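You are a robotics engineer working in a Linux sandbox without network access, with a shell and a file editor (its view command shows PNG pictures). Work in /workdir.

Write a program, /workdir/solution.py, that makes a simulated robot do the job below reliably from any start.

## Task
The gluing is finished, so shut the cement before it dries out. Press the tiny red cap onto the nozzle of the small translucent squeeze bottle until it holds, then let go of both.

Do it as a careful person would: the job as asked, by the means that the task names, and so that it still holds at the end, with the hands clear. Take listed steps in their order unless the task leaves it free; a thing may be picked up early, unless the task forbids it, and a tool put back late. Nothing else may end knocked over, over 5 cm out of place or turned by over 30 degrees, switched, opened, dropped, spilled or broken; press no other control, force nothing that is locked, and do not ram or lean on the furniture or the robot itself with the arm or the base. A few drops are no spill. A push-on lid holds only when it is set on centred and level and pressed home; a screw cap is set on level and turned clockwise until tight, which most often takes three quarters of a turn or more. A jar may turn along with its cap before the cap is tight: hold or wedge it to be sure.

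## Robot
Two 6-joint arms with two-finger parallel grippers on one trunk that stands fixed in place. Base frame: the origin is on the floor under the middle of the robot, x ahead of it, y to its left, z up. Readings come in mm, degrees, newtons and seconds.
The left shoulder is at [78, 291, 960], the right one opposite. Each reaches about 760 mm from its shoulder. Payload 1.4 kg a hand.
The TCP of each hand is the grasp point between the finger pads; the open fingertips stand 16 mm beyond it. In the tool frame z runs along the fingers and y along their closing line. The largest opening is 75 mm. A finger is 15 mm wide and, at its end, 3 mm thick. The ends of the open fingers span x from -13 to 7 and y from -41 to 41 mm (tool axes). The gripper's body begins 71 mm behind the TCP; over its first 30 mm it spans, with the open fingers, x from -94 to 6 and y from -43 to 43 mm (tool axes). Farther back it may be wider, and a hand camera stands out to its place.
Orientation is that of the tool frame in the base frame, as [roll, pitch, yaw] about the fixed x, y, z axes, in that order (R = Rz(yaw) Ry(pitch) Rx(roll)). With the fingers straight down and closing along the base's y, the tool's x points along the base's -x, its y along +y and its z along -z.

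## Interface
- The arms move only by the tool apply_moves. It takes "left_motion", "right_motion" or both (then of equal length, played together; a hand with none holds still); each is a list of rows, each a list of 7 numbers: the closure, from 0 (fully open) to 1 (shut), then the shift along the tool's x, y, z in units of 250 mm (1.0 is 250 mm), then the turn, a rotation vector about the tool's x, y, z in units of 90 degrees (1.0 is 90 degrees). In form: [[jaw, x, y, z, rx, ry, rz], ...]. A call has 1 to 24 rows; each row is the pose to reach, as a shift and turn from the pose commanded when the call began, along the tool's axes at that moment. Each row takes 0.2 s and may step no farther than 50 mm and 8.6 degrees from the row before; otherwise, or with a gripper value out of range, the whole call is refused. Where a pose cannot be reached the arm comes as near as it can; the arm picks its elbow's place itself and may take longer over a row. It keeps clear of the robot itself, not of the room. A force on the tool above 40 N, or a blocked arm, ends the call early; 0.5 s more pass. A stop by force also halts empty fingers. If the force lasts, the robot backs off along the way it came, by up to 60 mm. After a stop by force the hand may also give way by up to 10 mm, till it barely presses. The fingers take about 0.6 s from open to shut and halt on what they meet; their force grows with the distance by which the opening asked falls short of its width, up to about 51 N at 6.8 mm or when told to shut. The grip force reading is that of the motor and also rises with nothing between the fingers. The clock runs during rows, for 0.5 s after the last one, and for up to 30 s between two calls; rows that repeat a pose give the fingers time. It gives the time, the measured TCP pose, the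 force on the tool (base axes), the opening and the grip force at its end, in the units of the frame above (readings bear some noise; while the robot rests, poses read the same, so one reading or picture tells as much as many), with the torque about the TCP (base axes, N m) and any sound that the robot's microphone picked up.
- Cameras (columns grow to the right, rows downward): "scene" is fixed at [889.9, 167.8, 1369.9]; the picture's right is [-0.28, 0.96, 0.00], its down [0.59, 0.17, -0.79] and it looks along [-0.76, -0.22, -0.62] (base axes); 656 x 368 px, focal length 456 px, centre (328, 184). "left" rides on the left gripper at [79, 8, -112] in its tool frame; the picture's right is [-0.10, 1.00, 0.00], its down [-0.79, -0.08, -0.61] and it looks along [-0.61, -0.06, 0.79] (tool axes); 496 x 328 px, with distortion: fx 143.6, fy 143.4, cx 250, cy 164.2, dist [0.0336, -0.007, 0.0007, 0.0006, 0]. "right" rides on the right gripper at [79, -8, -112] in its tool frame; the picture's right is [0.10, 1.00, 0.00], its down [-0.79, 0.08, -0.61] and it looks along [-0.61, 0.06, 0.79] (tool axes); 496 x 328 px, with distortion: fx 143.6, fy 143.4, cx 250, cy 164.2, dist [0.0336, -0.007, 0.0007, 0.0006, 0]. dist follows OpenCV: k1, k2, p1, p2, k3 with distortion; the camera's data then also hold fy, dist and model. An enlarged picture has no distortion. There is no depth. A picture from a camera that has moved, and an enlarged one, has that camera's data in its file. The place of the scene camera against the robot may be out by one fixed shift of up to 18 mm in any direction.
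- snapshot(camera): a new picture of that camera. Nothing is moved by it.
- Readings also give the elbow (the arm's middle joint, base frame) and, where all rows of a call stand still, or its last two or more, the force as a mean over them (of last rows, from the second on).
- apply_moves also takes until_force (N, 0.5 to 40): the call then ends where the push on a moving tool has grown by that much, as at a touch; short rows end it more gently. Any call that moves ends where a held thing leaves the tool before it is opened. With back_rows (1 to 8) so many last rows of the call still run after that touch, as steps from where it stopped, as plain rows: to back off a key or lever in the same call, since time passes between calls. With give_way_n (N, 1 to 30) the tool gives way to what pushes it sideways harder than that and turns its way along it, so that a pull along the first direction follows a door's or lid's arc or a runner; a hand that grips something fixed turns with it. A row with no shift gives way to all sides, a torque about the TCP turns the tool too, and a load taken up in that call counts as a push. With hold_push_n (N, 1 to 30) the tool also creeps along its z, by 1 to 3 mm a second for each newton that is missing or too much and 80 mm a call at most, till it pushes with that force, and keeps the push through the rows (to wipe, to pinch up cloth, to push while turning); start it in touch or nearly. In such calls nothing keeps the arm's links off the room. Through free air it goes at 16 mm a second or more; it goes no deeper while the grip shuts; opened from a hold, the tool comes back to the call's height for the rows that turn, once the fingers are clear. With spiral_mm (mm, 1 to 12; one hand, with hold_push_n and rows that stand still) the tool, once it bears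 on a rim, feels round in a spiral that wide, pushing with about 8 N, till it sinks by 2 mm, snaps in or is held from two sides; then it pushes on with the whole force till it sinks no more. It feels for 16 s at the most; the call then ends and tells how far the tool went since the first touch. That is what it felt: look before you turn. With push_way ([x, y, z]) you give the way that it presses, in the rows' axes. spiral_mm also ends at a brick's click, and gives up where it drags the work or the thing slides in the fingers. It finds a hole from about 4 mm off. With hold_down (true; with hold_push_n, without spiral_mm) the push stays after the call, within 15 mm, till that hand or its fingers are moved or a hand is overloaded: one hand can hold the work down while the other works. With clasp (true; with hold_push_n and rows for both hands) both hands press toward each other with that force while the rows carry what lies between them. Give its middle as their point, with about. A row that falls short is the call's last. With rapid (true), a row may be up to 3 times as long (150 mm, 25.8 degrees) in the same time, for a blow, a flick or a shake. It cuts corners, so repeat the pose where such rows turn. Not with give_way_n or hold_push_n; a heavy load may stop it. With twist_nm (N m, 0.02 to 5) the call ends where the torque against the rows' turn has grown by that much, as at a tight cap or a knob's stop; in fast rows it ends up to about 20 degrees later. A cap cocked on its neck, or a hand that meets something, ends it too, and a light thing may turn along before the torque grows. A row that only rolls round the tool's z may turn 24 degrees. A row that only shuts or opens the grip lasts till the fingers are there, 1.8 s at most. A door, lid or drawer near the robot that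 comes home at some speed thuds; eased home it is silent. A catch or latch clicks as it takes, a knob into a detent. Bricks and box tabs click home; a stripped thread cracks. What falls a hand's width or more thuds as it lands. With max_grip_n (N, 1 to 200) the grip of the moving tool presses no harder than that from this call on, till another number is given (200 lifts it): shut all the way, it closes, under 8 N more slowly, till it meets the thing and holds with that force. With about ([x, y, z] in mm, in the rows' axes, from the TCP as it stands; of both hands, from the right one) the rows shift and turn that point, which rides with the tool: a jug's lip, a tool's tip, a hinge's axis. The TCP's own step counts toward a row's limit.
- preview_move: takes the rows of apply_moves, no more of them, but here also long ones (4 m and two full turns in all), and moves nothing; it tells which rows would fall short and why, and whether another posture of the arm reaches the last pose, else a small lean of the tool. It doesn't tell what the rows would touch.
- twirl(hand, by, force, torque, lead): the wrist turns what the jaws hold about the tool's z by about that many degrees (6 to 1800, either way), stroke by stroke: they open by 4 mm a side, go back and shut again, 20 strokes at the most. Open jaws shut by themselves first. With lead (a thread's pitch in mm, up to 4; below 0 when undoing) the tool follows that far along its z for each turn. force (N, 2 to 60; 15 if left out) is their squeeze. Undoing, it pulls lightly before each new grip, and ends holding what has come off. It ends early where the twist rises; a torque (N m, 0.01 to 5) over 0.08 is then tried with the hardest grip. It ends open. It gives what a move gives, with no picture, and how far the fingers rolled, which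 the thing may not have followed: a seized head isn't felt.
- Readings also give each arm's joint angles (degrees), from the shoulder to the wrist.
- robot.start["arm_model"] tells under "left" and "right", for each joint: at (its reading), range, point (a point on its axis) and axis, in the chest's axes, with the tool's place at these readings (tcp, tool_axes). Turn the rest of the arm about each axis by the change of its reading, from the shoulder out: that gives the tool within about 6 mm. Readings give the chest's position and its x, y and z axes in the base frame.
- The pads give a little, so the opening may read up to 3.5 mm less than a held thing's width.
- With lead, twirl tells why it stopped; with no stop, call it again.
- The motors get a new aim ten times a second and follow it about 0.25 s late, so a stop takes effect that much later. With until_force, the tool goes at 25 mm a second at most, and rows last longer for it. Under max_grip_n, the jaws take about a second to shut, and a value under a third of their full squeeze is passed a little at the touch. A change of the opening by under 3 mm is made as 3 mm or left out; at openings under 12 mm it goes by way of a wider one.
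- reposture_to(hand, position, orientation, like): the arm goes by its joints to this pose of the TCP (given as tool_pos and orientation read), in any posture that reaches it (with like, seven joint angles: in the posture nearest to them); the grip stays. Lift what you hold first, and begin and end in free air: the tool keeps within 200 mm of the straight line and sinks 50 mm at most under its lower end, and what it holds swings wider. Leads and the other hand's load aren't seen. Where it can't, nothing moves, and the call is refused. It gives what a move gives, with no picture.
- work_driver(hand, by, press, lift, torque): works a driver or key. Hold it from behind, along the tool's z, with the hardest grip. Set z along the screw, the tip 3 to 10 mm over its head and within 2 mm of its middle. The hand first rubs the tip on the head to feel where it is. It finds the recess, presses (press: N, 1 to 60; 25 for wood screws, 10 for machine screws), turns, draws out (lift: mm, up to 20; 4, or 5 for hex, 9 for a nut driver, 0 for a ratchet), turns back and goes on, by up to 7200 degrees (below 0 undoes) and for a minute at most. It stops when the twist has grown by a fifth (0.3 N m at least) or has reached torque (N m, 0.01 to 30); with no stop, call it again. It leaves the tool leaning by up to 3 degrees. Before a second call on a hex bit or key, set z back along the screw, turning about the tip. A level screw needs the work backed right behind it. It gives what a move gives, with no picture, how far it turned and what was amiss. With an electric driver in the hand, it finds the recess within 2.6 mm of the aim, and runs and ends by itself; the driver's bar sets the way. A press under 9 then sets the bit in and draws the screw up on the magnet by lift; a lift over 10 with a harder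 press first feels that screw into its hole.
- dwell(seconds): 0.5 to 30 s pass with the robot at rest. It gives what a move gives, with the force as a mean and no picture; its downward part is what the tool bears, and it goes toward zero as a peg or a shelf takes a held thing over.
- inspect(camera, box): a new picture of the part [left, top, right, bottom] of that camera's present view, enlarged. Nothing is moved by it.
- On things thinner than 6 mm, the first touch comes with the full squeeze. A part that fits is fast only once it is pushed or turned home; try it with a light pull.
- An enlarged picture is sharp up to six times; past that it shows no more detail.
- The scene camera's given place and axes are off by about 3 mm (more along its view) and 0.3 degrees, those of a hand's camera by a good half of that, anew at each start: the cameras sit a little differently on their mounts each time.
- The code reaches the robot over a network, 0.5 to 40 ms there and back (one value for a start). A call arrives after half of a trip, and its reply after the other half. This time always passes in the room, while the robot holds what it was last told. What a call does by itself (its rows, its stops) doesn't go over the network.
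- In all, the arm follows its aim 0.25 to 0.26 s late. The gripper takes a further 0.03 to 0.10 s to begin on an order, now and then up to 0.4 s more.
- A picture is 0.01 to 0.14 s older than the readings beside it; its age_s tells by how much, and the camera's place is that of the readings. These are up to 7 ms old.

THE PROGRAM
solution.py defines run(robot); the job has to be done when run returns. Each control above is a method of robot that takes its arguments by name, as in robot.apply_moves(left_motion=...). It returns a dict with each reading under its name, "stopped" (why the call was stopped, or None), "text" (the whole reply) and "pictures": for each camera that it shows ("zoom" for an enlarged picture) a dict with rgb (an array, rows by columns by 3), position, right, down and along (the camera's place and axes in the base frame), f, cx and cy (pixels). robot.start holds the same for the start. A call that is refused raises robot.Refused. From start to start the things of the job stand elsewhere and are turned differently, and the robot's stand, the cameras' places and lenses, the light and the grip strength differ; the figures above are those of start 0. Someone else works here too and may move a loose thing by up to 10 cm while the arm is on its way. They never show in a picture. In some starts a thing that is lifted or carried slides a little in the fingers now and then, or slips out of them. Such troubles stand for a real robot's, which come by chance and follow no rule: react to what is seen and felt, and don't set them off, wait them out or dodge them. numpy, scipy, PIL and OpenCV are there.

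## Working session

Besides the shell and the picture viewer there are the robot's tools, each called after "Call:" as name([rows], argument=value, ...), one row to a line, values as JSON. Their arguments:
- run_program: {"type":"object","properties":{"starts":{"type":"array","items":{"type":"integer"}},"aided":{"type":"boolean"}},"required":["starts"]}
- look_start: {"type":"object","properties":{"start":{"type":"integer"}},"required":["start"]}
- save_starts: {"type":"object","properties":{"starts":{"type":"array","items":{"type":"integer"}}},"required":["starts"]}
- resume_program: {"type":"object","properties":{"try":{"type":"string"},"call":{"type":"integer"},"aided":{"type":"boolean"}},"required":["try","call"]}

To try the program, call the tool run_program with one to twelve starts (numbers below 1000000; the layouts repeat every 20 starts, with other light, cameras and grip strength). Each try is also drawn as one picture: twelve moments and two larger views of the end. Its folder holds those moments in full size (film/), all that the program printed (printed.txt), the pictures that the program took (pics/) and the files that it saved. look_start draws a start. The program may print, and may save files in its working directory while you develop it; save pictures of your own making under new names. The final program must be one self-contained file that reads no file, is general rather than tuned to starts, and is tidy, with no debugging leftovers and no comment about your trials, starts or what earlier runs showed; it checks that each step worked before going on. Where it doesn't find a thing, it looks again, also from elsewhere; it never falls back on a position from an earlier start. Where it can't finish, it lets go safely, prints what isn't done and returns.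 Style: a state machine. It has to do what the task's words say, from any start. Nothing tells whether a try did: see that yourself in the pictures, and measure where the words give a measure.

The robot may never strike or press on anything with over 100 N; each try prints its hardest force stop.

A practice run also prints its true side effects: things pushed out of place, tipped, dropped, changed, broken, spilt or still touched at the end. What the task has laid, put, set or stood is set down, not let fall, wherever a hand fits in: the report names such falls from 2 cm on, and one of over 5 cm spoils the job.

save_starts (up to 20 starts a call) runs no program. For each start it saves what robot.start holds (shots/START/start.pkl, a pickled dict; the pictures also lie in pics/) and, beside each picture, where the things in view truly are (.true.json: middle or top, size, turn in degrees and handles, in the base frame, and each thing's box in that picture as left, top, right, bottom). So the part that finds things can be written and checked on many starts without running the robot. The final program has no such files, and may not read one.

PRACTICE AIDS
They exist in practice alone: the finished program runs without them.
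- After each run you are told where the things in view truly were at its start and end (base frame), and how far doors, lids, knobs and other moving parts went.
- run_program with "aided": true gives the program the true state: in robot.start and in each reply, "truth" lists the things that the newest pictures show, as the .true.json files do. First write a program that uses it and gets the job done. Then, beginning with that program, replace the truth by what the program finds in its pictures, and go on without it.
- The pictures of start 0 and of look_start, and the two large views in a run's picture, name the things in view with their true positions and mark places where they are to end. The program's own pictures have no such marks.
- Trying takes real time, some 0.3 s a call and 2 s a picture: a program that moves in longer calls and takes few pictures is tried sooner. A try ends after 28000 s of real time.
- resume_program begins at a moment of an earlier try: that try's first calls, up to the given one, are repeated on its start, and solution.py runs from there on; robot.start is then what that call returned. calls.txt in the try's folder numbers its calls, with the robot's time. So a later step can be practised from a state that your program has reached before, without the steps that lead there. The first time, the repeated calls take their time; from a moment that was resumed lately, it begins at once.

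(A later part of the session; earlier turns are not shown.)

```bash
cd /workdir; sed -n '159,180p;229,263p;320,336p' runs/072_start702/log.txt | cut -c1-260; ls runs/072_start702; cat runs/072_start702/calls.txt | sed -n '1,400p' | grep -n -i -E "left the|stop" | cut -c1-300
```

```text
STATE align
pose 0.0 lean 42.34
  > right t=100.5 p=[471.9  -4.  863.1] F=[-0.1  0.5  0.8] gap=7.9 gf=3.5 squ[475.0, 2.0, 791.0]t0 red[475.0, 1.0, 854.0]t0  
   elbow 100.88 100.62
    pic 33
   bottle right 0.83 [476.42   0.33 748.89] tilt[ 0.17 -0.95] m=0.91
      bore 0.29 [ 0.35 -0.37]
    pic 34
    pic 35
   track 0.76 [476.71   0.3  749.2 ] tilt[-0.52 -1.22] m=0.80
      bore 0.33 [ 0.23 -0.28]
   track 0.82 [480.89  -9.47 773.22] tilt[-2.46  4.13] m=0.73
      bore 0.35 [-0.54 -1.04]
hold [ 8.   -0.04 16.29] [-0.04 -0.01  0.02] 0.77 [476.47  -1.73 845.69] tilt[ 0.29 -1.74] m=0.73
   side 0.63 [476.52  -3.9  868.96] tilt[-3.41  2.77] m=0.67
   offset [-0.32 -0.82 14.43]
align [-0.32 -0.82 14.43] [-2.79 -2.67] 1.64 [-0.06 -0.55 -1.29]
pose 0.0 lean 40.82
  > right t=103.7 p=[472.6  -2.2 853.9] F=[-0.7 -0.9  0.3] gap=5.8 gf=7.7 squ[475.0, 2.0, 791.0]t0 red[475.0, 2.0, 835.0]t1 ['stopped in row 10 (right hand): the held thing left the tool; the commanded pose is now the measured one'] 
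still   > right t=104.4 p=[472.5  -2.1 853.8] F=[ 0.4 -0.8  0.5] gap=5.9 gf=5.5 squ[475.0, 2.0, 791.0]t0 red[475.0, 2.0, 835.0]t1
SETBACK the right arm stopped short 
STATE recover
STATE align
pose 0.0 lean 40.24
  > right t=135.3 p=[471.9  -3.3 863. ] F=[-0.4  0.4  1.2] gap=5.9 gf=5.8 squ[475.0, 1.0, 791.0]t0 red[474.0, 1.0, 844.0]t2  
   elbow 97.8 97.67
    pic 43
   bottle right 0.82 [476.23  -0.22 749.02] tilt[ 0.72 -0.45] m=0.91
      bore 0.29 [ 0.49 -0.42]
    pic 44
    pic 45
   track 0.72 [476.68  -0.19 749.46] tilt[-0.3 -0.9] m=0.84
      bore 0.24 [ 0.5  -0.24]
   track 0.81 [480.8   -9.5  773.85] tilt[-2.19  3.44] m=0.65
      bore 0.22 [-0.8  -1.18]
hold [11.3  -0.51 18.81] [ 3.3  -0.47  2.52] 4.06 [475.71  -2.6  841.4 ] tilt[-2.63  2.19] m=0.22
SETBACK it is unclear how the cap sits in the fingers 
STATE recover
STATE survey
  > left t=140.2 p=[415.4 226.7 930. ] F=[ 0.1 -0.5 -2.3] gap=0.0 gf=34.7 squ[475.0, 1.0, 791.0]t0 red[474.0, 1.0, 844.0]t2  
  > left t=144.5 p=[259.  299.8 996. ] F=[-0.1 -0.4 -1.7] gap=0.0 gf=34.4 squ[475.0, 1.0, 791.0]t0 red[474.0, 0.0, 844.0]t2  
  > right t=146.1 p=[469.7  -5.1 881.4] F=[ 0.3  0.2 -2.6] gap=5.9 gf=5.8 squ[475.0, 1.0, 791.0]t0 red[471.0, -1.0, 862.0]t3  
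    pic 46
    pic 47
   bottle scene 0.91 [464.46  -0.58 754.82] tilt[ 0.42 -0.31] m=0.93
      bore 0.75 [0.02 0.62]
STATE carry
STATE put_down
landing [556.19 -61.78 767.65] 25.64 tilt 3.8
  > right t=148.2 p=[521.7 -77.8 892.1] F=[ 0.4  0.2 -0.1] gap=0.0 gf=20.4 squ[475.0, 1.0, 791.0]t0 red[503.0, -70.0, 754.0]t96 ['heard: thud', 'stopped in row 5 (right hand): the held thing left the tool; the commanded pose is now the measured one'] 
still   > right t=148.9 p=[521.6 -77.6 892. ] F=[ 0.   0.  -0.2] gap=0.0 gf=20.4 squ[475.0, 1.0, 791.0]t0 red[503.0, -70.0, 754.0]t96
SETBACK the right arm stopped short 
STATE recover
STATE release
  > right t=150.0 p=[521.6 -77.6 892. ] F=[ 0.3  0.7 -0.8] gap=22.0 gf=0.1 squ[475.0, 1.0, 791.0]t0 red[503.0, -70.0, 754.0]t96  
STATE verify
STATE survey
    pic 62
   cap right [506.16 -57.97 750.45] tilt[ -9.42 -77.61] m=0.77
grasp [ 0.83 -0.34 -1.35] [-2.18 -0.7  -3.27]
  > right t=192.8 p=[502.7 -73.1 761.5] F=[1.7 0.7 1.3] gap=7.4 gf=49.8 squ[475.0, 1.0, 791.0]t0 red[503.0, -66.0, 756.0]t92  
  > right t=193.9 p=[503.1 -73.3 761.5] F=[-1.5 -0.8 -1. ] gap=8.3 gf=5.8 squ[475.0, 1.0, 791.0]t0 red[503.0, -66.0, 756.0]t92  
PINCH 0 8.3 5.8
  > right t=195.4 p=[498.9 -74.7 781.7] F=[ 1.8  1.4 -1.9] gap=8.3 gf=5.8 squ[475.0, 1.0, 791.0]t0 red[499.0, -67.0, 776.0]t92  
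STATE put_down
landing [559.47 -69.61 766.9 ] -94.36 tilt 13.74
  > right t=198.5 p=[497.2 -75.3 881.4] F=[ 0.2  0.1 -2.5] gap=0.0 gf=0.1 squ[475.0, 1.0, 791.0]t0 red[518.0, -12.0, 754.0]t96 ['heard: thud', 'stopped in row 12 (right hand): the held thing left the tool; the commanded pose is now the measured one'] 
still   > right t=199.2 p=[497.1 -75.2 881.1] F=[-0.3 -0.1  0. ] gap=0.0 gf=0.2 squ[475.0, 1.0, 791.0]t0 red[518.0, -12.0, 754.0]t96
SETBACK the right arm stopped short 
STATE recover
STATE release
  > right t=200.3 p=[497.  -75.1 881.1] F=[-0.4 -0.5  0.5] gap=22.0 gf=0.2 squ[475.0, 1.0, 791.0]t0 red[518.0, -12.0, 754.0]t96  
  > right t=201.5 p=[497.  -75.  881.2] F=[-0.3  0.4 -0.7] gap=22.0 gf=0.1 squ[475.0, 1.0, 791.0]t0 red[518.0, -12.0, 754.0]t96  
STATE verify
calls.txt
film
film.png
log.txt
pics
printed.txt
solution.py
views.pkl
```

```bash
cd /workdir; cat dev/core.py | sed -n '1,140p'
```

```text
"""Presses the red cap onto the nozzle of the cement bottle.

One hand (the worker) takes the cap, while the other hand's camera (the watcher) looks at the nozzle from the side.
Cap and bottle are measured by fitting their silhouettes to enlarged pictures. The job is a state machine:

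    survey -> plan -> approach -> grasp -> carry -> watch -> align -> insert -> press -> release -> verify -> retire

A step that fails its check leads to recover, and from there back to survey, by way of withdraw, put_down or release
where the cap is still in the hand. When nothing helps, give_up lets go safely.
"""
import itertools

import cv2
import numpy as np
from scipy.ndimage import gaussian_filter1d
from scipy.spatial.transform import Rotation

UP = np.array([0.0, 0.0, 1.0])
TABLE_Z = 750.0
TRAVEL_Z = TABLE_Z + 140
WORK_AREA = np.array([500.0, 0.0, TABLE_Z])  # the middle of what is searched
RIM_HEIGHT = 20.0   # of the tray
LIGHT_GRIP = 4.0    # for carrying: a harder grip would shoot the tapered cap away if it slipped
FIRM_GRIP = 14.0    # for pressing
FREE_HEIGHT = 7.0   # so much of a held cap shows below the fingers
HOVER = 5.0         # how high the cap's mouth is lined up over the nozzle
SEAT_DEPTH = 4.8    # how far the nozzle reaches into a cap that is home
MOST_SETBACKS = 20

# Profiles of the two round things: (radius, height) in mm, from the foot up.
CAP = np.array([[0, 0], [4.54, 0], [4.54, 1.78], [3.95, 3.16], [3.34, 11.15], [2.59, 12.24], [0, 12.24]])
BOTTLE = np.array([[0, 0], [19.5, 0], [20.9, 1.2], [20.9, 44.5], [18.1, 52.2], [14.2, 56.1], [8.5, 59.5],
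                   [9.5, 59.51], [9.5, 66.0], [8.3, 66.05], [3.5, 72.4], [2.4, 82.6], [0, 82.6]])
BOTTLE_HEIGHT = BOTTLE[-1, 1]
LYING_SLOPE, LYING_HEIGHT = 0.128, 4.7  # how a cap on its side slopes, and how high its mouth is then

# The arm: joint stiffness (N m / rad), and a detour (degrees) that brings every joint in from one side.
STIFFNESS = np.array([80.0, 80.0, 80.0, 10.0, 10.0, 10.0])
DETOUR = np.array([0.8, -2.5, 2.5, -3.0, 1.5, 1.5])
TRAIL = np.array([0.23, -0.6, 0.55, -0.4, 0.35, 0.35])
SHOULDER = np.eye(6)[1]
LEAST_BEND = 27.0

# The hand in the tool's axes: the outline of an open finger, the fingertip's two corners, and
# balls (x, y, z, radius) that cover the nearly shut fingers, the body, the camera's strut and the camera.
OPENING = 75.0
FINGER = np.array([[0, 48.0, 0], [6.5, 40.2, 13.7], [6.6, 37.5, 14], [-3.2, 37.65, 16.4], [-22, 38.45, 1]])
CORNER, FAR_CORNER = np.array([6.5, 0, 14]), np.array([-3.2, 0, 16.4])
HAND = np.array([[x, side * y, z, radius] for side in (1, -1) for x, y, z, radius in (
    (1, 13, 9, 7), (-6, 15, -4, 13), (-12, 20, -24, 19), (-20, 24, -48, 27), (-18, 28, -85, 28), (-68, 28, -85, 30),
    (-44, 0, -130, 36), (5, 4, -122, 12), (30, 4, -122, 12), (55, 4, -122, 12), (88, 8, -120, 22))])


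class Setback(Exception):
    """A step didn't work out."""


def unit(v):
    v = np.asarray(v, float)
    return v / np.linalg.norm(v, axis=-1, keepdims=True)


def turn(rotvec):
    return Rotation.from_rotvec(rotvec).as_matrix()


def turn_between(a, b):
    """The smallest rotation that takes direction a to direction b."""
    c = np.cross(a, b)
    s = np.linalg.norm(c)
    return turn(c / s * np.arctan2(s, np.dot(a, b))) if s > 1e-9 else np.eye(3)


def angle_between(a, b):
    return np.degrees(np.arccos(np.clip(np.dot(unit(a), unit(b)), -1, 1)))


def eased(rows):
    """Shares of a way, one for each of at least so many rows, that gather and lose speed gently."""
    return list((1 - np.cos(np.linspace(0, np.pi, int(rows) + 2)[1:])) / 2)


def heading_vector(heading):
    return np.array([np.cos(np.radians(heading)), np.sin(np.radians(heading)), 0.0])


def heading_of(v):
    return np.degrees(np.arctan2(v[1], v[0]))


def hand_axes(heading, lean):
    """Tool axes with a level closing line and the fingers leaning from straight down toward heading."""
    return turn(UP * np.radians(heading)) @ turn([0, -np.radians(lean), 0]) @ np.diag([-1.0, 1.0, -1.0])


class View:
    """One picture with its camera's geometry."""

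    def __init__(self, picture, position, axes):
        self.rgb = picture["rgb"].astype(np.float32)
        self.position, self.axes = np.array(position, float), axes
        self.f = np.array([picture["f"], picture.get("fy", picture["f"])])
        self.centre = np.array([picture["cx"], picture["cy"]]) - 0.5
        self.dist = picture.get("dist")
        self.size = np.array(self.rgb.shape[1::-1])

    def project(self, points):
        d = (np.asarray(points, float) - self.position) @ self.axes.T
        depth = np.maximum(d[..., 2], 1.0)
        x, y = d[..., 0] / depth, d[..., 1] / depth
        if self.dist is not None:
            k1, k2, p1, p2, k3 = self.dist
            r2 = np.minimum(x * x + y * y, 5.0)
            k = 1 + r2 * (k1 + r2 * (k2 + r2 * k3))
            x, y = x * k + 2 * p1 * x * y + p2 * (r2 + 2 * x * x), y * k + p1 * (r2 + 2 * y * y) + 2 * p2 * x * y
        return np.stack([x, y], -1) * self.f + self.centre

    def ray(self, pixel):
        xy = (np.asarray(pixel, float) - self.centre) / self.f
        if self.dist is not None:
            xy = cv2.undistortPoints(xy.reshape(-1, 1, 2), np.eye(3), np.array(self.dist, float)).reshape(xy.shape)
        return unit(np.concatenate([xy, np.ones(xy.shape[:-1] + (1,))], -1) @ self.axes)

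    def depth(self, points):
        return (np.asarray(points, float) - self.position) @ self.axes[2]

    def scale(self, point):
        """Pixels per mm at that point."""
        return self.f[0] / self.depth(point)

    def at_depth(self, pixel, point):
        """The place seen at pixel that lies as deep in the view as point."""
        ray = self.ray(pixel)
        return self.position + ray * self.depth(point) / (ray @ self.axes[2])

    def at_height(self, pixel, z):
        ray = self.ray(pixel)
        return self.position + ray * ((z - self.position[2]) / np.minimum(ray[..., 2:], -1e-3))

    def shows(self, pixels, margin=0):
```

```bash
cd /workdir; grep -E "^(STATE|SETBACK|DROPPED|PINCH|landing)|> (right|left)" runs/072_start702/log.txt | cut -c1-220 | sed -n '1,200p' | grep -vE "> left" | awk 'NR>10' | cut -c1-200 | head -150
```

```text
  > right t=25.7 p=[570.  -52.  768.7] F=[-4.8 -1.1  0.5] gap=21.6 gf=0.1 squ[475.0, 2.0, 791.0]t0 red[573.0, -49.0, 756.0]t0  
  > right t=27.0 p=[570.2 -51.7 769.6] F=[-4.9 -2.2  1.7] gap=6.3 gf=49.8 squ[475.0, 2.0, 791.0]t0 red[573.0, -49.0, 757.0]t3  
  > right t=28.1 p=[571.6 -50.9 770.3] F=[-2.  -0.8  1.4] gap=7.2 gf=6.6 squ[475.0, 2.0, 791.0]t0 red[575.0, -48.0, 758.0]t3  
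PINCH 0 7.2 6.6
  > right t=29.4 p=[565.1 -54.4 781.3] F=[ 0.4  1.5 -2.6] gap=7.2 gf=5.8 squ[475.0, 2.0, 791.0]t0 red[567.0, -51.0, 768.0]t2  
STATE carry
  > right t=32.3 p=[567.9 -53.5 879.1] F=[ 0.3  0.3 -2. ] gap=7.2 gf=6.1 squ[475.0, 2.0, 791.0]t0 red[571.0, -50.0, 866.0]t2  
  > right t=33.0 p=[567.7 -53.4 880.6] F=[ 7.9  3.3 -1.8] gap=7.2 gf=6.2 squ[475.0, 2.0, 791.0]t0 red[571.0, -50.0, 867.0]t2  
  > right t=35.1 p=[460.8 -11.1 894.6] F=[4.  2.7 2.1] gap=22.1 gf=0.1 squ[475.0, 2.0, 791.0]t0 red[570.0, -52.0, 756.0]t0  
DROPPED   > right t=35.1 p=[460.8 -11.1 894.6] F=[4.  2.7 2.1] gap=22.1 gf=0.1 squ[475.0, 2.0, 791.0]t0 red[570.0, -52.0, 756.0]t0
SETBACK test drop 
STATE recover
STATE release
  > right t=36.0 p=[460.7 -10.9 894.7] F=[5.  1.4 0.2] gap=22.1 gf=0.0 squ[475.0, 2.0, 791.0]t0 red[570.0, -52.0, 756.0]t0  
STATE verify
STATE survey
  > right t=40.8 p=[ 262.7 -299.4  999.6] F=[ 2.2 -0.1  1.9] gap=22.1 gf=0.0 squ[475.0, 2.0, 791.0]t0  
STATE plan
STATE approach
  > right t=46.5 p=[ 406.  -130.2  912.2] F=[-1.8 -1.7 -0.5] gap=75.1 gf=0.0 squ[475.0, 2.0, 791.0]t0 red[570.0, -52.0, 756.0]t0  
  > right t=49.6 p=[519.3 -73.9 891.2] F=[-4.7 -1.6 -0.4] gap=75.1 gf=0.1 squ[475.0, 2.0, 791.0]t0 red[570.0, -52.0, 756.0]t0  
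STATE grasp
  > right t=54.1 p=[522.5 -71.7 893.4] F=[0.9 0.3 0.7] gap=21.1 gf=0.0 squ[475.0, 2.0, 791.0]t0 red[570.0, -52.0, 756.0]t0  
  > right t=57.0 p=[562.2 -54.  799.9] F=[-5.6 -1.7  0.6] gap=21.1 gf=0.2 squ[475.0, 2.0, 791.0]t0 red[570.0, -52.0, 756.0]t0  
  > right t=60.0 p=[565.8 -55.1 782.7] F=[-3.4 -1.8  1.6] gap=21.1 gf=0.1 squ[475.0, 2.0, 791.0]t0 red[570.0, -52.0, 756.0]t0  
  > right t=63.0 p=[567.1 -55.4 768. ] F=[-1.  -0.1 -0.3] gap=21.1 gf=0.0 squ[475.0, 2.0, 791.0]t0 red[570.0, -52.0, 756.0]t0  
  > right t=65.5 p=[567.  -54.2 768. ] F=[0.5 0.7 0. ] gap=21.1 gf=0.0 squ[475.0, 2.0, 791.0]t0 red[570.0, -52.0, 756.0]t0  
  > right t=68.1 p=[566.4 -54.7 765.8] F=[ 0.1 -0.4  0.2] gap=21.1 gf=0.0 squ[475.0, 2.0, 791.0]t0 red[570.0, -52.0, 756.0]t0  
  > right t=69.6 p=[566.7 -54.9 765.7] F=[1.  0.6 0.7] gap=7.0 gf=49.9 squ[475.0, 2.0, 791.0]t0 red[570.0, -52.0, 757.0]t3  
  > right t=70.7 p=[567.1 -54.9 765.7] F=[1.9 1.3 0.3] gap=7.7 gf=6.2 squ[475.0, 2.0, 791.0]t0 red[570.0, -52.0, 757.0]t3  
PINCH 0 7.7 6.2
  > right t=72.5 p=[561.3 -57.7 780.3] F=[-0.6 -0.1 -2.1] gap=7.9 gf=3.9 squ[475.0, 2.0, 791.0]t0 red[564.0, -55.0, 771.0]t3  
STATE carry
  > right t=75.3 p=[563.2 -57.6 878. ] F=[ 0.2  0.3 -2.6] gap=7.9 gf=3.4 squ[475.0, 2.0, 791.0]t0 red[566.0, -54.0, 868.0]t3  
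  > right t=78.1 p=[446.6  -9.6 895.5] F=[ 3.8  2.6 -0.1] gap=7.9 gf=3.3 squ[475.0, 2.0, 791.0]t0 red[450.0, -6.0, 886.0]t2  
  > right t=81.6 p=[465.6  -4.7 875.7] F=[-4.7 -2.7  0.9] gap=7.9 gf=4.0 squ[475.0, 2.0, 791.0]t0 red[468.0, 1.0, 866.0]t1  
STATE watch
STATE align
  > right t=100.5 p=[471.9  -4.  863.1] F=[-0.1  0.5  0.8] gap=7.9 gf=3.5 squ[475.0, 2.0, 791.0]t0 red[475.0, 1.0, 854.0]t0  
  > right t=103.7 p=[472.6  -2.2 853.9] F=[-0.7 -0.9  0.3] gap=5.8 gf=7.7 squ[475.0, 2.0, 791.0]t0 red[475.0, 2.0, 835.0]t1 ['stopped in row 10 (right hand): the held thing left the tool; the commande
still   > right t=104.4 p=[472.5  -2.1 853.8] F=[ 0.4 -0.8  0.5] gap=5.9 gf=5.5 squ[475.0, 2.0, 791.0]t0 red[475.0, 2.0, 835.0]t1
SETBACK the right arm stopped short 
STATE recover
STATE survey
  > right t=114.8 p=[471.1  -3.6 881. ] F=[-0.1 -0.6 -2.7] gap=5.9 gf=5.7 squ[475.0, 1.0, 791.0]t0 red[473.0, 0.0, 862.0]t1  
STATE carry
  > right t=116.5 p=[449.4  -7.7 896.8] F=[ 2.6  2.1 -1. ] gap=5.9 gf=6.0 squ[475.0, 1.0, 791.0]t0 red[452.0, -5.0, 878.0]t2  
  > right t=120.2 p=[468.2  -4.5 874.9] F=[-4.9 -2.2  0.1] gap=5.9 gf=5.5 squ[475.0, 1.0, 791.0]t0 red[469.0, 0.0, 856.0]t3  
STATE watch
STATE align
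  > right t=135.3 p=[471.9  -3.3 863. ] F=[-0.4  0.4  1.2] gap=5.9 gf=5.8 squ[475.0, 1.0, 791.0]t0 red[474.0, 1.0, 844.0]t2  
SETBACK it is unclear how the cap sits in the fingers 
STATE recover
STATE survey
  > right t=146.1 p=[469.7  -5.1 881.4] F=[ 0.3  0.2 -2.6] gap=5.9 gf=5.8 squ[475.0, 1.0, 791.0]t0 red[471.0, -1.0, 862.0]t3  
STATE carry
STATE put_down
landing [556.19 -61.78 767.65] 25.64 tilt 3.8
  > right t=148.2 p=[521.7 -77.8 892.1] F=[ 0.4  0.2 -0.1] gap=0.0 gf=20.4 squ[475.0, 1.0, 791.0]t0 red[503.0, -70.0, 754.0]t96 ['heard: thud', 'stopped in row 5 (right hand): the held thing left the 
still   > right t=148.9 p=[521.6 -77.6 892. ] F=[ 0.   0.  -0.2] gap=0.0 gf=20.4 squ[475.0, 1.0, 791.0]t0 red[503.0, -70.0, 754.0]t96
SETBACK the right arm stopped short 
STATE recover
STATE release
  > right t=150.0 p=[521.6 -77.6 892. ] F=[ 0.3  0.7 -0.8] gap=22.0 gf=0.1 squ[475.0, 1.0, 791.0]t0 red[503.0, -70.0, 754.0]t96  
STATE verify
STATE survey
  > right t=153.2 p=[ 419.2 -216.1  941.7] F=[2.3 1.4 0. ] gap=22.0 gf=0.1 squ[475.0, 1.0, 791.0]t0 red[503.0, -70.0, 754.0]t96  
  > right t=156.3 p=[ 263.  -299.   998.4] F=[2.7 0.9 0.7] gap=22.0 gf=0.0 squ[475.0, 1.0, 791.0]t0 red[503.0, -70.0, 754.0]t96  
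STATE plan
STATE approach
  > right t=162.6 p=[ 343.9 -147.4  913.7] F=[ 0.4 -0.2  1.6] gap=74.7 gf=0.1 squ[475.0, 1.0, 791.0]t0 red[503.0, -70.0, 754.0]t96  
  > right t=167.2 p=[455.  -97.8 892.1] F=[-0.8 -0.8  1.5] gap=74.7 gf=0.0 squ[475.0, 1.0, 791.0]t0 red[503.0, -70.0, 754.0]t96  
STATE grasp
  > right t=171.7 p=[455.4 -97.2 891.5] F=[-0.1 -1.2  0.9] gap=20.5 gf=0.1 squ[475.0, 1.0, 791.0]t0 red[503.0, -70.0, 754.0]t96  
  > right t=174.6 p=[495.7 -83.7 793.8] F=[-3.7 -1.4  1.1] gap=20.5 gf=0.0 squ[475.0, 1.0, 791.0]t0 red[503.0, -70.0, 754.0]t96  
  > right t=177.5 p=[501.  -76.7 776. ] F=[-2.2 -0.4  0.6] gap=20.5 gf=0.1 squ[475.0, 1.0, 791.0]t0 red[503.0, -70.0, 754.0]t96  
  > right t=180.5 p=[501.9 -80.4 762.2] F=[-0.9  0.9  0.5] gap=20.5 gf=0.1 squ[475.0, 1.0, 791.0]t0 red[503.0, -70.0, 754.0]t96  
  > right t=183.0 p=[504.1 -78.8 762.6] F=[-1.5  0.5  0.7] gap=20.5 gf=0.0 squ[475.0, 1.0, 791.0]t0 red[503.0, -70.0, 754.0]t96  
  > right t=185.8 p=[504.  -75.1 762. ] F=[-0.2 -0.3  0.2] gap=20.5 gf=0.1 squ[475.0, 1.0, 791.0]t0 red[503.0, -70.0, 754.0]t96  
  > right t=188.7 p=[503.6 -68.8 762.1] F=[-1.4 -0.5  0.8] gap=20.5 gf=0.0 squ[475.0, 1.0, 791.0]t0 red[503.0, -70.0, 754.0]t96  
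  > right t=191.3 p=[502.9 -73.5 761.7] F=[-0.4  0.9  0.4] gap=20.5 gf=0.0 squ[475.0, 1.0, 791.0]t0 red[503.0, -70.0, 754.0]t96  
  > right t=192.8 p=[502.7 -73.1 761.5] F=[1.7 0.7 1.3] gap=7.4 gf=49.8 squ[475.0, 1.0, 791.0]t0 red[503.0, -66.0, 756.0]t92  
  > right t=193.9 p=[503.1 -73.3 761.5] F=[-1.5 -0.8 -1. ] gap=8.3 gf=5.8 squ[475.0, 1.0, 791.0]t0 red[503.0, -66.0, 756.0]t92  
PINCH 0 8.3 5.8
  > right t=195.4 p=[498.9 -74.7 781.7] F=[ 1.8  1.4 -1.9] gap=8.3 gf=5.8 squ[475.0, 1.0, 791.0]t0 red[499.0, -67.0, 776.0]t92  
STATE put_down
landing [559.47 -69.61 766.9 ] -94.36 tilt 13.74
  > right t=198.5 p=[497.2 -75.3 881.4] F=[ 0.2  0.1 -2.5] gap=0.0 gf=0.1 squ[475.0, 1.0, 791.0]t0 red[518.0, -12.0, 754.0]t96 ['heard: thud', 'stopped in row 12 (right hand): the held thing left the 
still   > right t=199.2 p=[497.1 -75.2 881.1] F=[-0.3 -0.1  0. ] gap=0.0 gf=0.2 squ[475.0, 1.0, 791.0]t0 red[518.0, -12.0, 754.0]t96
SETBACK the right arm stopped short 
STATE recover
STATE release
  > right t=200.3 p=[497.  -75.1 881.1] F=[-0.4 -0.5  0.5] gap=22.0 gf=0.2 squ[475.0, 1.0, 791.0]t0 red[518.0, -12.0, 754.0]t96  
  > right t=201.5 p=[497.  -75.  881.2] F=[-0.3  0.4 -0.7] gap=22.0 gf=0.1 squ[475.0, 1.0, 791.0]t0 red[518.0, -12.0, 754.0]t96  
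STATE verify
STATE survey
  > right t=202.6 p=[495.6 -75.4 882.9] F=[-0.7 -0.8 -2.4] gap=22.0 gf=0.1 squ[475.0, 1.0, 791.0]t0 red[518.0, -12.0, 754.0]t96  
  > right t=205.9 p=[ 404.8 -202.3  940.4] F=[4.  1.2 0.7] gap=22.0 gf=0.0 squ[475.0, 1.0, 791.0]t0 red[518.0, -12.0, 754.0]t96  
  > right t=209.0 p=[ 262.1 -299.7  998.9] F=[4.7 2.  2.9] gap=22.0 gf=0.0 squ[475.0, 1.0, 791.0]t0  
STATE plan
STATE approach
  > right t=214.7 p=[ 365.1 -100.4  913.9] F=[ 0.5 -0.3  1.7] gap=74.9 gf=0.1 squ[475.0, 1.0, 791.0]t0 red[518.0, -12.0, 754.0]t96  
  > right t=219.2 p=[472.4 -41.5 892.9] F=[-1.7  0.1  0.6] gap=74.9 gf=0.0 squ[475.0, 1.0, 791.0]t0 red[518.0, -12.0, 754.0]t96  
STATE grasp
  > right t=223.7 p=[473.5 -40.6 893.1] F=[ 0.2 -0.1  1. ] gap=20.9 gf=0.0 squ[475.0, 1.0, 791.0]t0 red[518.0, -12.0, 754.0]t96  
  > right t=226.7 p=[512.2 -24.8 795.4] F=[-4.1 -0.7  1. ] gap=20.9 gf=0.1 squ[475.0, 1.0, 791.0]t0 red[518.0, -12.0, 754.0]t96  
  > right t=229.8 p=[518.2 -21.4 777.6] F=[-2.8 -1.  -0.2] gap=20.9 gf=0.0 squ[475.0, 1.0, 791.0]t0 red[518.0, -12.0, 754.0]t96  
  > right t=232.8 p=[518.  -22.4 762.9] F=[-3.9 -0.6  1.4] gap=20.9 gf=0.1 squ[475.0, 1.0, 791.0]t0 red[518.0, -12.0, 754.0]t96  
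  > right t=234.3 p=[518.7 -21.8 764.3] F=[-4.8 -0.8  0.9] gap=5.9 gf=50.2 squ[475.0, 1.0, 791.0]t0 red[518.0, -11.0, 755.0]t96  
  > right t=235.4 p=[518.  -22.1 763.5] F=[-3.2 -0.7  1.4] gap=6.8 gf=5.9 squ[475.0, 1.0, 791.0]t0 red[518.0, -12.0, 754.0]t96  
PINCH 0 6.8 5.9
  > right t=236.7 p=[514.1 -23.8 776.3] F=[ 0.9  0.7 -2. ] gap=6.8 gf=5.9 squ[475.0, 1.0, 791.0]t0 red[513.0, -13.0, 766.0]t95  
STATE put_down
landing [559.79 -69.65 767.15] -94.36 tilt 9.75
  > right t=239.7 p=[515.2 -23.8 878.2] F=[ 1.2  0.3 -2.1] gap=6.8 gf=6.0 squ[475.0, 1.0, 791.0]t0 red[515.0, -13.0, 868.0]t95  
  > right t=244.5 p=[487.4 -46.3 888.3] F=[-5.3 -0.8  0.5] gap=6.8 gf=5.7 squ[475.0, 1.0, 791.0]t0 red[484.0, -35.0, 877.0]t77  
  > right t=249.2 p=[491.9 -56.5 899.1] F=[-5.  -0.1 -0.1] gap=6.8 gf=5.6 squ[475.0, 1.0, 791.0]t0 red[487.0, -44.0, 889.0]t42  
  > right t=253.9 p=[525.2 -83.  893.9] F=[-3.5  0.1 -0.2] gap=6.8 gf=6.5 squ[475.0, 1.0, 791.0]t0 red[523.0, -70.0, 885.0]t10  
  > right t=256.6 p=[559.6 -70.6 796.3] F=[-5.1 -1.3  1.4] gap=6.8 gf=6.1 squ[475.0, 1.0, 791.0]t0 red[559.0, -61.0, 787.0]t10  
  > right t=261.0 p=[561.1 -70.  765.3] F=[-6.  -2.8  2.4] gap=6.8 gf=5.6 squ[475.0, 1.0, 791.0]t0 red[560.0, -60.0, 757.0]t10  
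still   > right t=261.7 p=[561.9 -70.3 766.5] F=[2.2 1.2 0.1] gap=6.8 gf=5.6 squ[475.0, 1.0, 791.0]t0 red[561.0, -60.0, 757.0]t10
  > right t=262.8 p=[561.7 -70.4 766. ] F=[ 3.4  0.4 -1.1] gap=39.8 gf=0.1 squ[475.0, 1.0, 791.0]t0 red[561.0, -62.0, 756.0]t0  
STATE survey
  > right t=265.9 p=[560.  -70.6 879.4] F=[-1.3 -0.3 -1.8] gap=39.8 gf=0.0 squ[475.0, 1.0, 791.0]t0 red[561.0, -62.0, 756.0]t0  
  > right t=270.9 p=[ 429.8 -179.3  964.5] F=[4.2 0.1 0.4] gap=39.8 gf=0.1 squ[475.0, 1.0, 791.0]t0 red[561.0, -62.0, 756.0]t0  
  > right t=275.8 p=[ 262.9 -298.8  999.8] F=[1.7 0.7 1.6] gap=39.8 gf=0.0 squ[475.0, 1.0, 791.0]t0  
STATE plan
STATE approach
  > right t=281.6 p=[ 393.3 -140.7  911. ] F=[-2.9 -1.7 -0.2] gap=74.9 gf=0.0 squ[475.0, 1.0, 791.0]t0 red[561.0, -62.0, 756.0]t0  
  > right t=285.5 p=[518.  -80.4 894.7] F=[-5.5 -2.5 -1. ] gap=74.9 gf=0.0 squ[475.0, 1.0, 791.0]t0 red[561.0, -62.0, 756.0]t0  
STATE grasp
  > right t=290.1 p=[517.5 -79.7 890.5] F=[-7.9 -4.5 -1.9] gap=20.9 gf=0.0 squ[475.0, 1.0, 791.0]t0 red[561.0, -62.0, 756.0]t0  
  > right t=293.1 p=[557.1 -63.  803.9] F=[-6.4 -3.3  0.4] gap=20.9 gf=0.0 squ[475.0, 1.0, 791.0]t0 red[561.0, -62.0, 756.0]t0  
  > right t=296.0 p=[561.2 -63.6 787.9] F=[-5.9 -2.8 -0.5] gap=20.9 gf=0.0 squ[475.0, 1.0, 791.0]t0 red[561.0, -62.0, 756.0]t0  
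  > right t=299.2 p=[561.5 -64.  770. ] F=[-4.1 -2.1 -0.3] gap=20.9 gf=0.1 squ[475.0, 1.0, 791.0]t0 red[561.0, -62.0, 756.0]t0  
  > right t=300.5 p=[561.2 -64.2 770.2] F=[-5.5 -3.3 -0.1] gap=6.7 gf=50.2 squ[475.0, 1.0, 791.0]t0 red[562.0, -63.0, 757.0]t3  
  > right t=301.6 p=[560.8 -64.2 769.8] F=[-9.8 -3.8  0.3] gap=7.6 gf=6.0 squ[475.0, 1.0, 791.0]t0 red[561.0, -63.0, 757.0]t3  
PINCH 0 7.6 6.0
  > right t=303.1 p=[554.1 -67.6 779.9] F=[ 0.6  0.2 -2.2] gap=7.6 gf=6.1 squ[475.0, 1.0, 791.0]t0 red[554.0, -66.0, 766.0]t4  
STATE carry
  > right t=308.4 p=[559.2 -65.3 889.4] F=[-2.8 -1.3 -1.3] gap=7.6 gf=5.8 squ[475.0, 1.0, 791.0]t0 red[559.0, -63.0, 876.0]t3  
  > right t=312.7 p=[449.4  -7.  893.8] F=[ 5.   3.3 -0.1] gap=7.6 gf=6.0 squ[475.0, 1.0, 791.0]t0 red[450.0, -5.0, 880.0]t2  
  > right t=315.8 p=[470.8   0.7 879.3] F=[-4.9 -2.9 -0.1] gap=6.8 gf=3.0 squ[475.0, 1.0, 791.0]t0 red[472.0, 5.0, 864.0]t2  
STATE watch
STATE align
  > right t=329.8 p=[474.2  -1.7 868.6] F=[-2.2 -2.   0.3] gap=6.8 gf=2.5 squ[475.0, 1.0, 791.0]t0 red[476.0, 2.0, 853.0]t3  
  > right t=332.6 p=[474.9  -1.  859.5] F=[1.3 0.2 0.7] gap=6.8 gf=2.3 squ[475.0, 1.0, 791.0]t0 red[476.0, 2.0, 844.0]t1  
STATE insert
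  > right t=336.3 p=[473.5  -2.2 850.9] F=[-4.2 -3.3  1.6] gap=6.8 gf=3.0 squ[475.0, 1.0, 791.0]t0 red[475.0, 1.0, 835.0]t1  
STATE press
```

```bash
cd /workdir; cat runs/072_start719/printed.txt; grep -E "^(STATE|SETBACK|DROPPED|PINCH|landing|hold)|> (right|left)" runs/072_start719/log.txt | cut -c1-250 | grep -nE -B4 -A3 "left the tool" | cut -c1-260; for d in runs/072_*; do echo $d $(grep -c thud $d/log.txt) $(grep DROPPED $d/log.txt | cut -c1-160); done
```

```text
Setback in carry: test drop.
Setback in carry: the right arm stopped short.
Setback in grasp: the hand has no room at the cap as it lies.
Setback in put_down: the left arm stopped short.
The cap can't be found.
Not done: the cap isn't pressed onto the bottle.
44-PINCH 0 7.8 6.9
45-  > right t=72.3 p=[ 553.1 -128.1  782.6] F=[ 0.3  1.  -2.8] gap=7.8 gf=7.2 squ[435.0, -76.0, 791.0]t0 red[560.0, -124.0, 772.0]t3  
46-hold [ 7.89 -0.25 16.33] [-0.71  0.62 -0.47] 2.05 [ 557.33 -125.93  765.09] tilt[ 0.85 -1.07] m=0.85
47-STATE carry
48:  > right t=74.7 p=[ 555.6 -126.9  862. ] F=[0.5 0.  0.1] gap=0.0 gf=5.8 squ[435.0, -76.0, 791.0]t0 red[587.0, -156.0, 754.0]t96 ['stopped in row 7 (right hand): the held thing left the tool; the commanded pose is now the measured one'] 
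49-still   > right t=75.4 p=[ 555.5 -126.8  861.9] F=[ 0.  -1.  -0.7] gap=0.0 gf=6.4 squ[435.0, -76.0, 791.0]t0 red[587.0, -156.0, 754.0]t96
50-SETBACK the right arm stopped short 
51-STATE recover
--
121-PINCH 0 6.1 6.4
122-  > left t=227.1 p=[564.6 -95.5 760.5] F=[ 4.2 -2.1 -1.9] gap=6.1 gf=6.5 squ[435.0, -76.0, 791.0]t0 red[561.0, -112.0, 763.0]t95  
123-STATE put_down
124-landing [530.89 -49.87 767.62] 82.55 tilt 6.31
125:  > left t=230.8 p=[566.9 -95.4 865.9] F=[-0.7  0.7  0.7] gap=0.0 gf=20.4 squ[435.0, -76.0, 791.0]t0 ['heard: thud, thud', 'stopped in row 11 (left hand): the held thing left the tool; the commanded pose is now the measured one'] 
126-still   > left t=231.5 p=[567.1 -95.2 865.9] F=[-1.1 -0.4  0. ] gap=0.0 gf=19.8 squ[435.0, -76.0, 791.0]t0
127-SETBACK the left arm stopped short 
128-STATE recover
runs/072_start700 1 DROPPED > right t=38.4 p=[353.4 29.8 898.8] F=[4. 4. 0.3] gap=21.8 gf=0.0 squ[337.0, 43.0, 791.0]t0 red[511.0, -13.0, 756.0]t0
runs/072_start702 2 DROPPED > right t=35.1 p=[460.8 -11.1 894.6] F=[4. 2.7 2.1] gap=22.1 gf=0.1 squ[475.0, 2.0, 791.0]t0 red[570.0, -52.0, 756.0]t0
runs/072_start703 1 DROPPED > right t=40.9 p=[555.2 5.1 887.8] F=[6.1 4.5 0.1] gap=22.4 gf=0.1 squ[556.0, 19.0, 791.0]t0 red[593.0, -8.0, 756.0]t0
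runs/072_start706 1 DROPPED > right t=35.2 p=[398.2 -11. 896.4] F=[ 3.9 2. -0.4] gap=22.6 gf=0.1 squ[414.0, -19.0, 791.0]t0 red[518.0, -71.0, 756.0]t0
runs/072_start708 1 DROPPED > right t=36.0 p=[617. 3.7 905.9] F=[-12.8 -6.8 -2.2] gap=21.6 gf=0.1 squ[639.0, 30.0, 791.0]t0 red[638.0, -41.0, 756.0]t0
runs/072_start709 1 DROPPED > left t=46.0 p=[583.6 100.5 893.2] F=[ 6.9 -2.9 -1.3] gap=22.1 gf=0.0 squ[613.0, 101.0, 791.0]t0 red[611.0, -20.0, 756.0]t0
runs/072_start712 1 DROPPED > right t=34.8 p=[451.3 6.6 893.8] F=[5.1 2.2 1.1] gap=21.6 gf=0.0 squ[466.0, 8.0, 791.0]t0 red[559.0, -99.0, 756.0]t0
runs/072_start713 1 DROPPED > right t=40.0 p=[ 526. -115.7 893.7] F=[11.9 4. 1.3] gap=21.4 gf=0.0 squ[513.0, -103.0, 791.0]t0 red[570.0, -121.0, 756.0]t0
runs/072_start714 0 DROPPED > right t=34.0 p=[507.7 -7.9 903.2] F=[-6.3 -4.6 -1.2] gap=21.8 gf=0.0 squ[512.0, -7.0, 791.0]t0 red[532.0, -76.0, 756.0]t0
runs/072_start715 1 DROPPED > right t=43.1 p=[ 559. -100.7 897.8] F=[8.6 3.4 0.9] gap=22.2 gf=0.1 squ[530.0, -102.0, 791.0]t0 red[590.0, -87.0, 756.0]t0
runs/072_start716 1 DROPPED > right t=36.1 p=[509.5 -14.7 903.5] F=[-6.2 -5.4 -1.8] gap=21.8 gf=0.1 squ[523.0, -14.0, 791.0]t0 red[523.0, -51.0, 756.0]t0
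runs/072_start719 2 DROPPED > right t=36.9 p=[452. -94.1 900.5] F=[ 5. 0.6 -0.2] gap=22.4 gf=0.1 squ[435.0, -76.0, 791.0]t0 red[566.0, -123.0, 756.0]t0
```

```bash
cd /workdir; sed -n '1,400p' runs/072_start702/calls.txt | cut -c1-150 | awk 'NR%6==1' | head -60; cat dev/outs.py; cat dev/slides.py
```

```text
1 3.9 s apply_moves
7 8.1 s inspect
13 15.4 s inspect
19 25.7 s apply_moves
25 32.3 s apply_moves
31 40.8 s inspect
37 49.6 s inspect
43 60.0 s apply_moves
49 68.1 s apply_moves
55 75.3 s apply_moves
61 84.9 s apply_moves
67 96.5 s inspect
73 104.4 s reposture_to
79 116.5 s apply_moves
85 127.1 s apply_moves
91 135.6 s inspect
97 146.1 s inspect
103 156.3 s snapshot
109 167.2 s apply_moves
115 174.6 s inspect
121 183.0 s inspect
127 191.3 s inspect
133 200.3 s apply_moves
139 209.1 s inspect
145 219.2 s inspect
151 229.8 s apply_moves
157 236.7 s apply_moves
163 261.0 s apply_moves
169 275.8 s snapshot
175 285.5 s apply_moves
181 293.1 s inspect
187 301.6 s apply_moves
193 312.7 s inspect
199 326.0 s apply_moves
205 332.6 s apply_moves
211 337.5 s apply_moves
217 347.3 s inspect
import glob,re,sys,numpy as np
for d in sorted(glob.glob('runs/0*_start*')):
    r=int(d[5:8])
    if r<int(sys.argv[1]): continue
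    try: L=open(d+'/log.txt').read().splitlines()
    except: continue
    prev=None
    for i,l in enumerate(L):
        m=re.match(r'\s+> (\w+) t=([\d.]+) p=\[(.*?)\].*gap=([\d.]+) gf=([\d.]+)',l)
        if not m: continue
        if 'left the tool' in l:
            out=float(m[4])<1 or float(m[5])<1
            end=None
            for k in L[i:i+12]:
                c=re.search(r'red\[(.*?)\]',k)
                if c: end=np.array(c[1].split(','),float)
            p=np.array(m[3].split(),float)
            print(d[5:],'OUT' if out else 'false',m[1],'t',m[2],'before gap/gf',prev,'hand',p.round(),'cap',end,'dist',None if end is None else round(np.linalg.norm((end-p)[:2])))
        if 4<float(m[4])<13: prev=(m[4],m[5])
import glob,re,sys,numpy as np
n=0
for d in sorted(glob.glob('runs/0*_start*')):
    r=int(d[5:8])
    if r<int(sys.argv[1]) or r in (40,42,44): continue
    try: L=open(d+'/log.txt').read()
    except: continue
    if 'hold [' not in L: continue
    n+=1; ev=[]; first=True
    for l in L.splitlines():
        if l.startswith('STATE grasp'): first=True
        m=re.match(r'hold \[(.*?)\] \[(.*?)\]',l)
        if m:
            dlt=np.array(m[2].split(),float)
            if np.linalg.norm(dlt)>(3.2 if first else 1.2): ev.append(('F' if first else '')+str(round(np.linalg.norm(dlt),1)))
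            first=False
        if 'left the tool' in l and 'DROPPED' not in l: ev.append('OUT' if float(re.search(r'gf=([\d.]+)',l)[1])<1 or float(re.search(r'gap=([\d.]+)',l)[1])<1 else 'false')
    if ev: print(d[5:],int(d.split('start')[1])%20,ev)
print(n)
```

```bash
cd /workdir; sed -n '160,170p' runs/072_start702/calls.txt; cp solution.py /tmp/sol_keep.py; printf 'def run(robot):\n    robot.dwell(seconds=1)\n' > solution.py
```

```text
160 249.2 s apply_moves
161 253.9 s apply_moves
162 256.6 s apply_moves
163 261.0 s apply_moves
164 261.7 s reposture_to
165 262.8 s apply_moves
166 265.9 s apply_moves
167 270.9 s apply_moves
168 275.8 s apply_moves
169 275.8 s snapshot
170 275.9 s inspect
```

Call:
resume_program(try="072_start702", call=167, aided=true)

```text
start 702: the program ran to its end; ended at 272 s after 1 calls; force stops 0; side effects: glue cap was dropped, not set down; picture: runs/073_start702/film.png
truly, at the start (base frame, mm): squeeze bottle of plastic cement middle [475.0, 2.0, 791.0], turned -86.0 degrees; red cap of the cement bottle middle [573.0, -49.0, 756.0], turned -45.0 degrees; square yellow-rimmed tray middle [469.0, 346.0, 760.0], turned -42.0 degrees
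truly, at the end (base frame, mm): squeeze bottle of plastic cement middle [475.0, 1.0, 791.0], turned -86.0 degrees; red cap of the cement bottle middle [561.0, -62.0, 756.0], turned 111.0 degrees; square yellow-rimmed tray middle [469.0, 346.0, 760.0], turned -42.0 degrees; plain-headed moulding middle [688.0, 90.0, 754.0], turned -20.0 degrees
```

Call:
resume_program(try="072_start702", call=102, aided=true)

```text
start 702: the program ran to its end; ended at 158 s after 1 calls; force stops 0; side effects: glue cap tipped; glue cap was dropped, not set down; picture: runs/074_start702/film.png
truly, at the start (base frame, mm): squeeze bottle of plastic cement middle [475.0, 2.0, 791.0], turned -86.0 degrees; red cap of the cement bottle middle [573.0, -49.0, 756.0], turned -45.0 degrees; square yellow-rimmed tray middle [469.0, 346.0, 760.0], turned -42.0 degrees
truly, at the end (base frame, mm): squeeze bottle of plastic cement middle [475.0, 1.0, 791.0], turned -86.0 degrees; square yellow-rimmed tray middle [469.0, 346.0, 760.0], turned -42.0 degrees; red cap of the cement bottle middle [503.0, -70.0, 754.0], turned -1.0 degrees
```

Call:
resume_program(try="072_start702", call=30, aided=true)

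```text
start 702: the program ran to its end; ended at 42 s after 1 calls; force stops 0; side effects: none; picture: runs/075_start702/film.png
truly, at the start (base frame, mm): squeeze bottle of plastic cement middle [475.0, 2.0, 791.0], turned -86.0 degrees; red cap of the cement bottle middle [573.0, -49.0, 756.0], turned -45.0 degrees; square yellow-rimmed tray middle [469.0, 346.0, 760.0], turned -42.0 degrees
truly, at the end (base frame, mm): squeeze bottle of plastic cement middle [475.0, 2.0, 791.0], turned -86.0 degrees; square yellow-rimmed tray middle [469.0, 346.0, 760.0], turned -42.0 degrees
```

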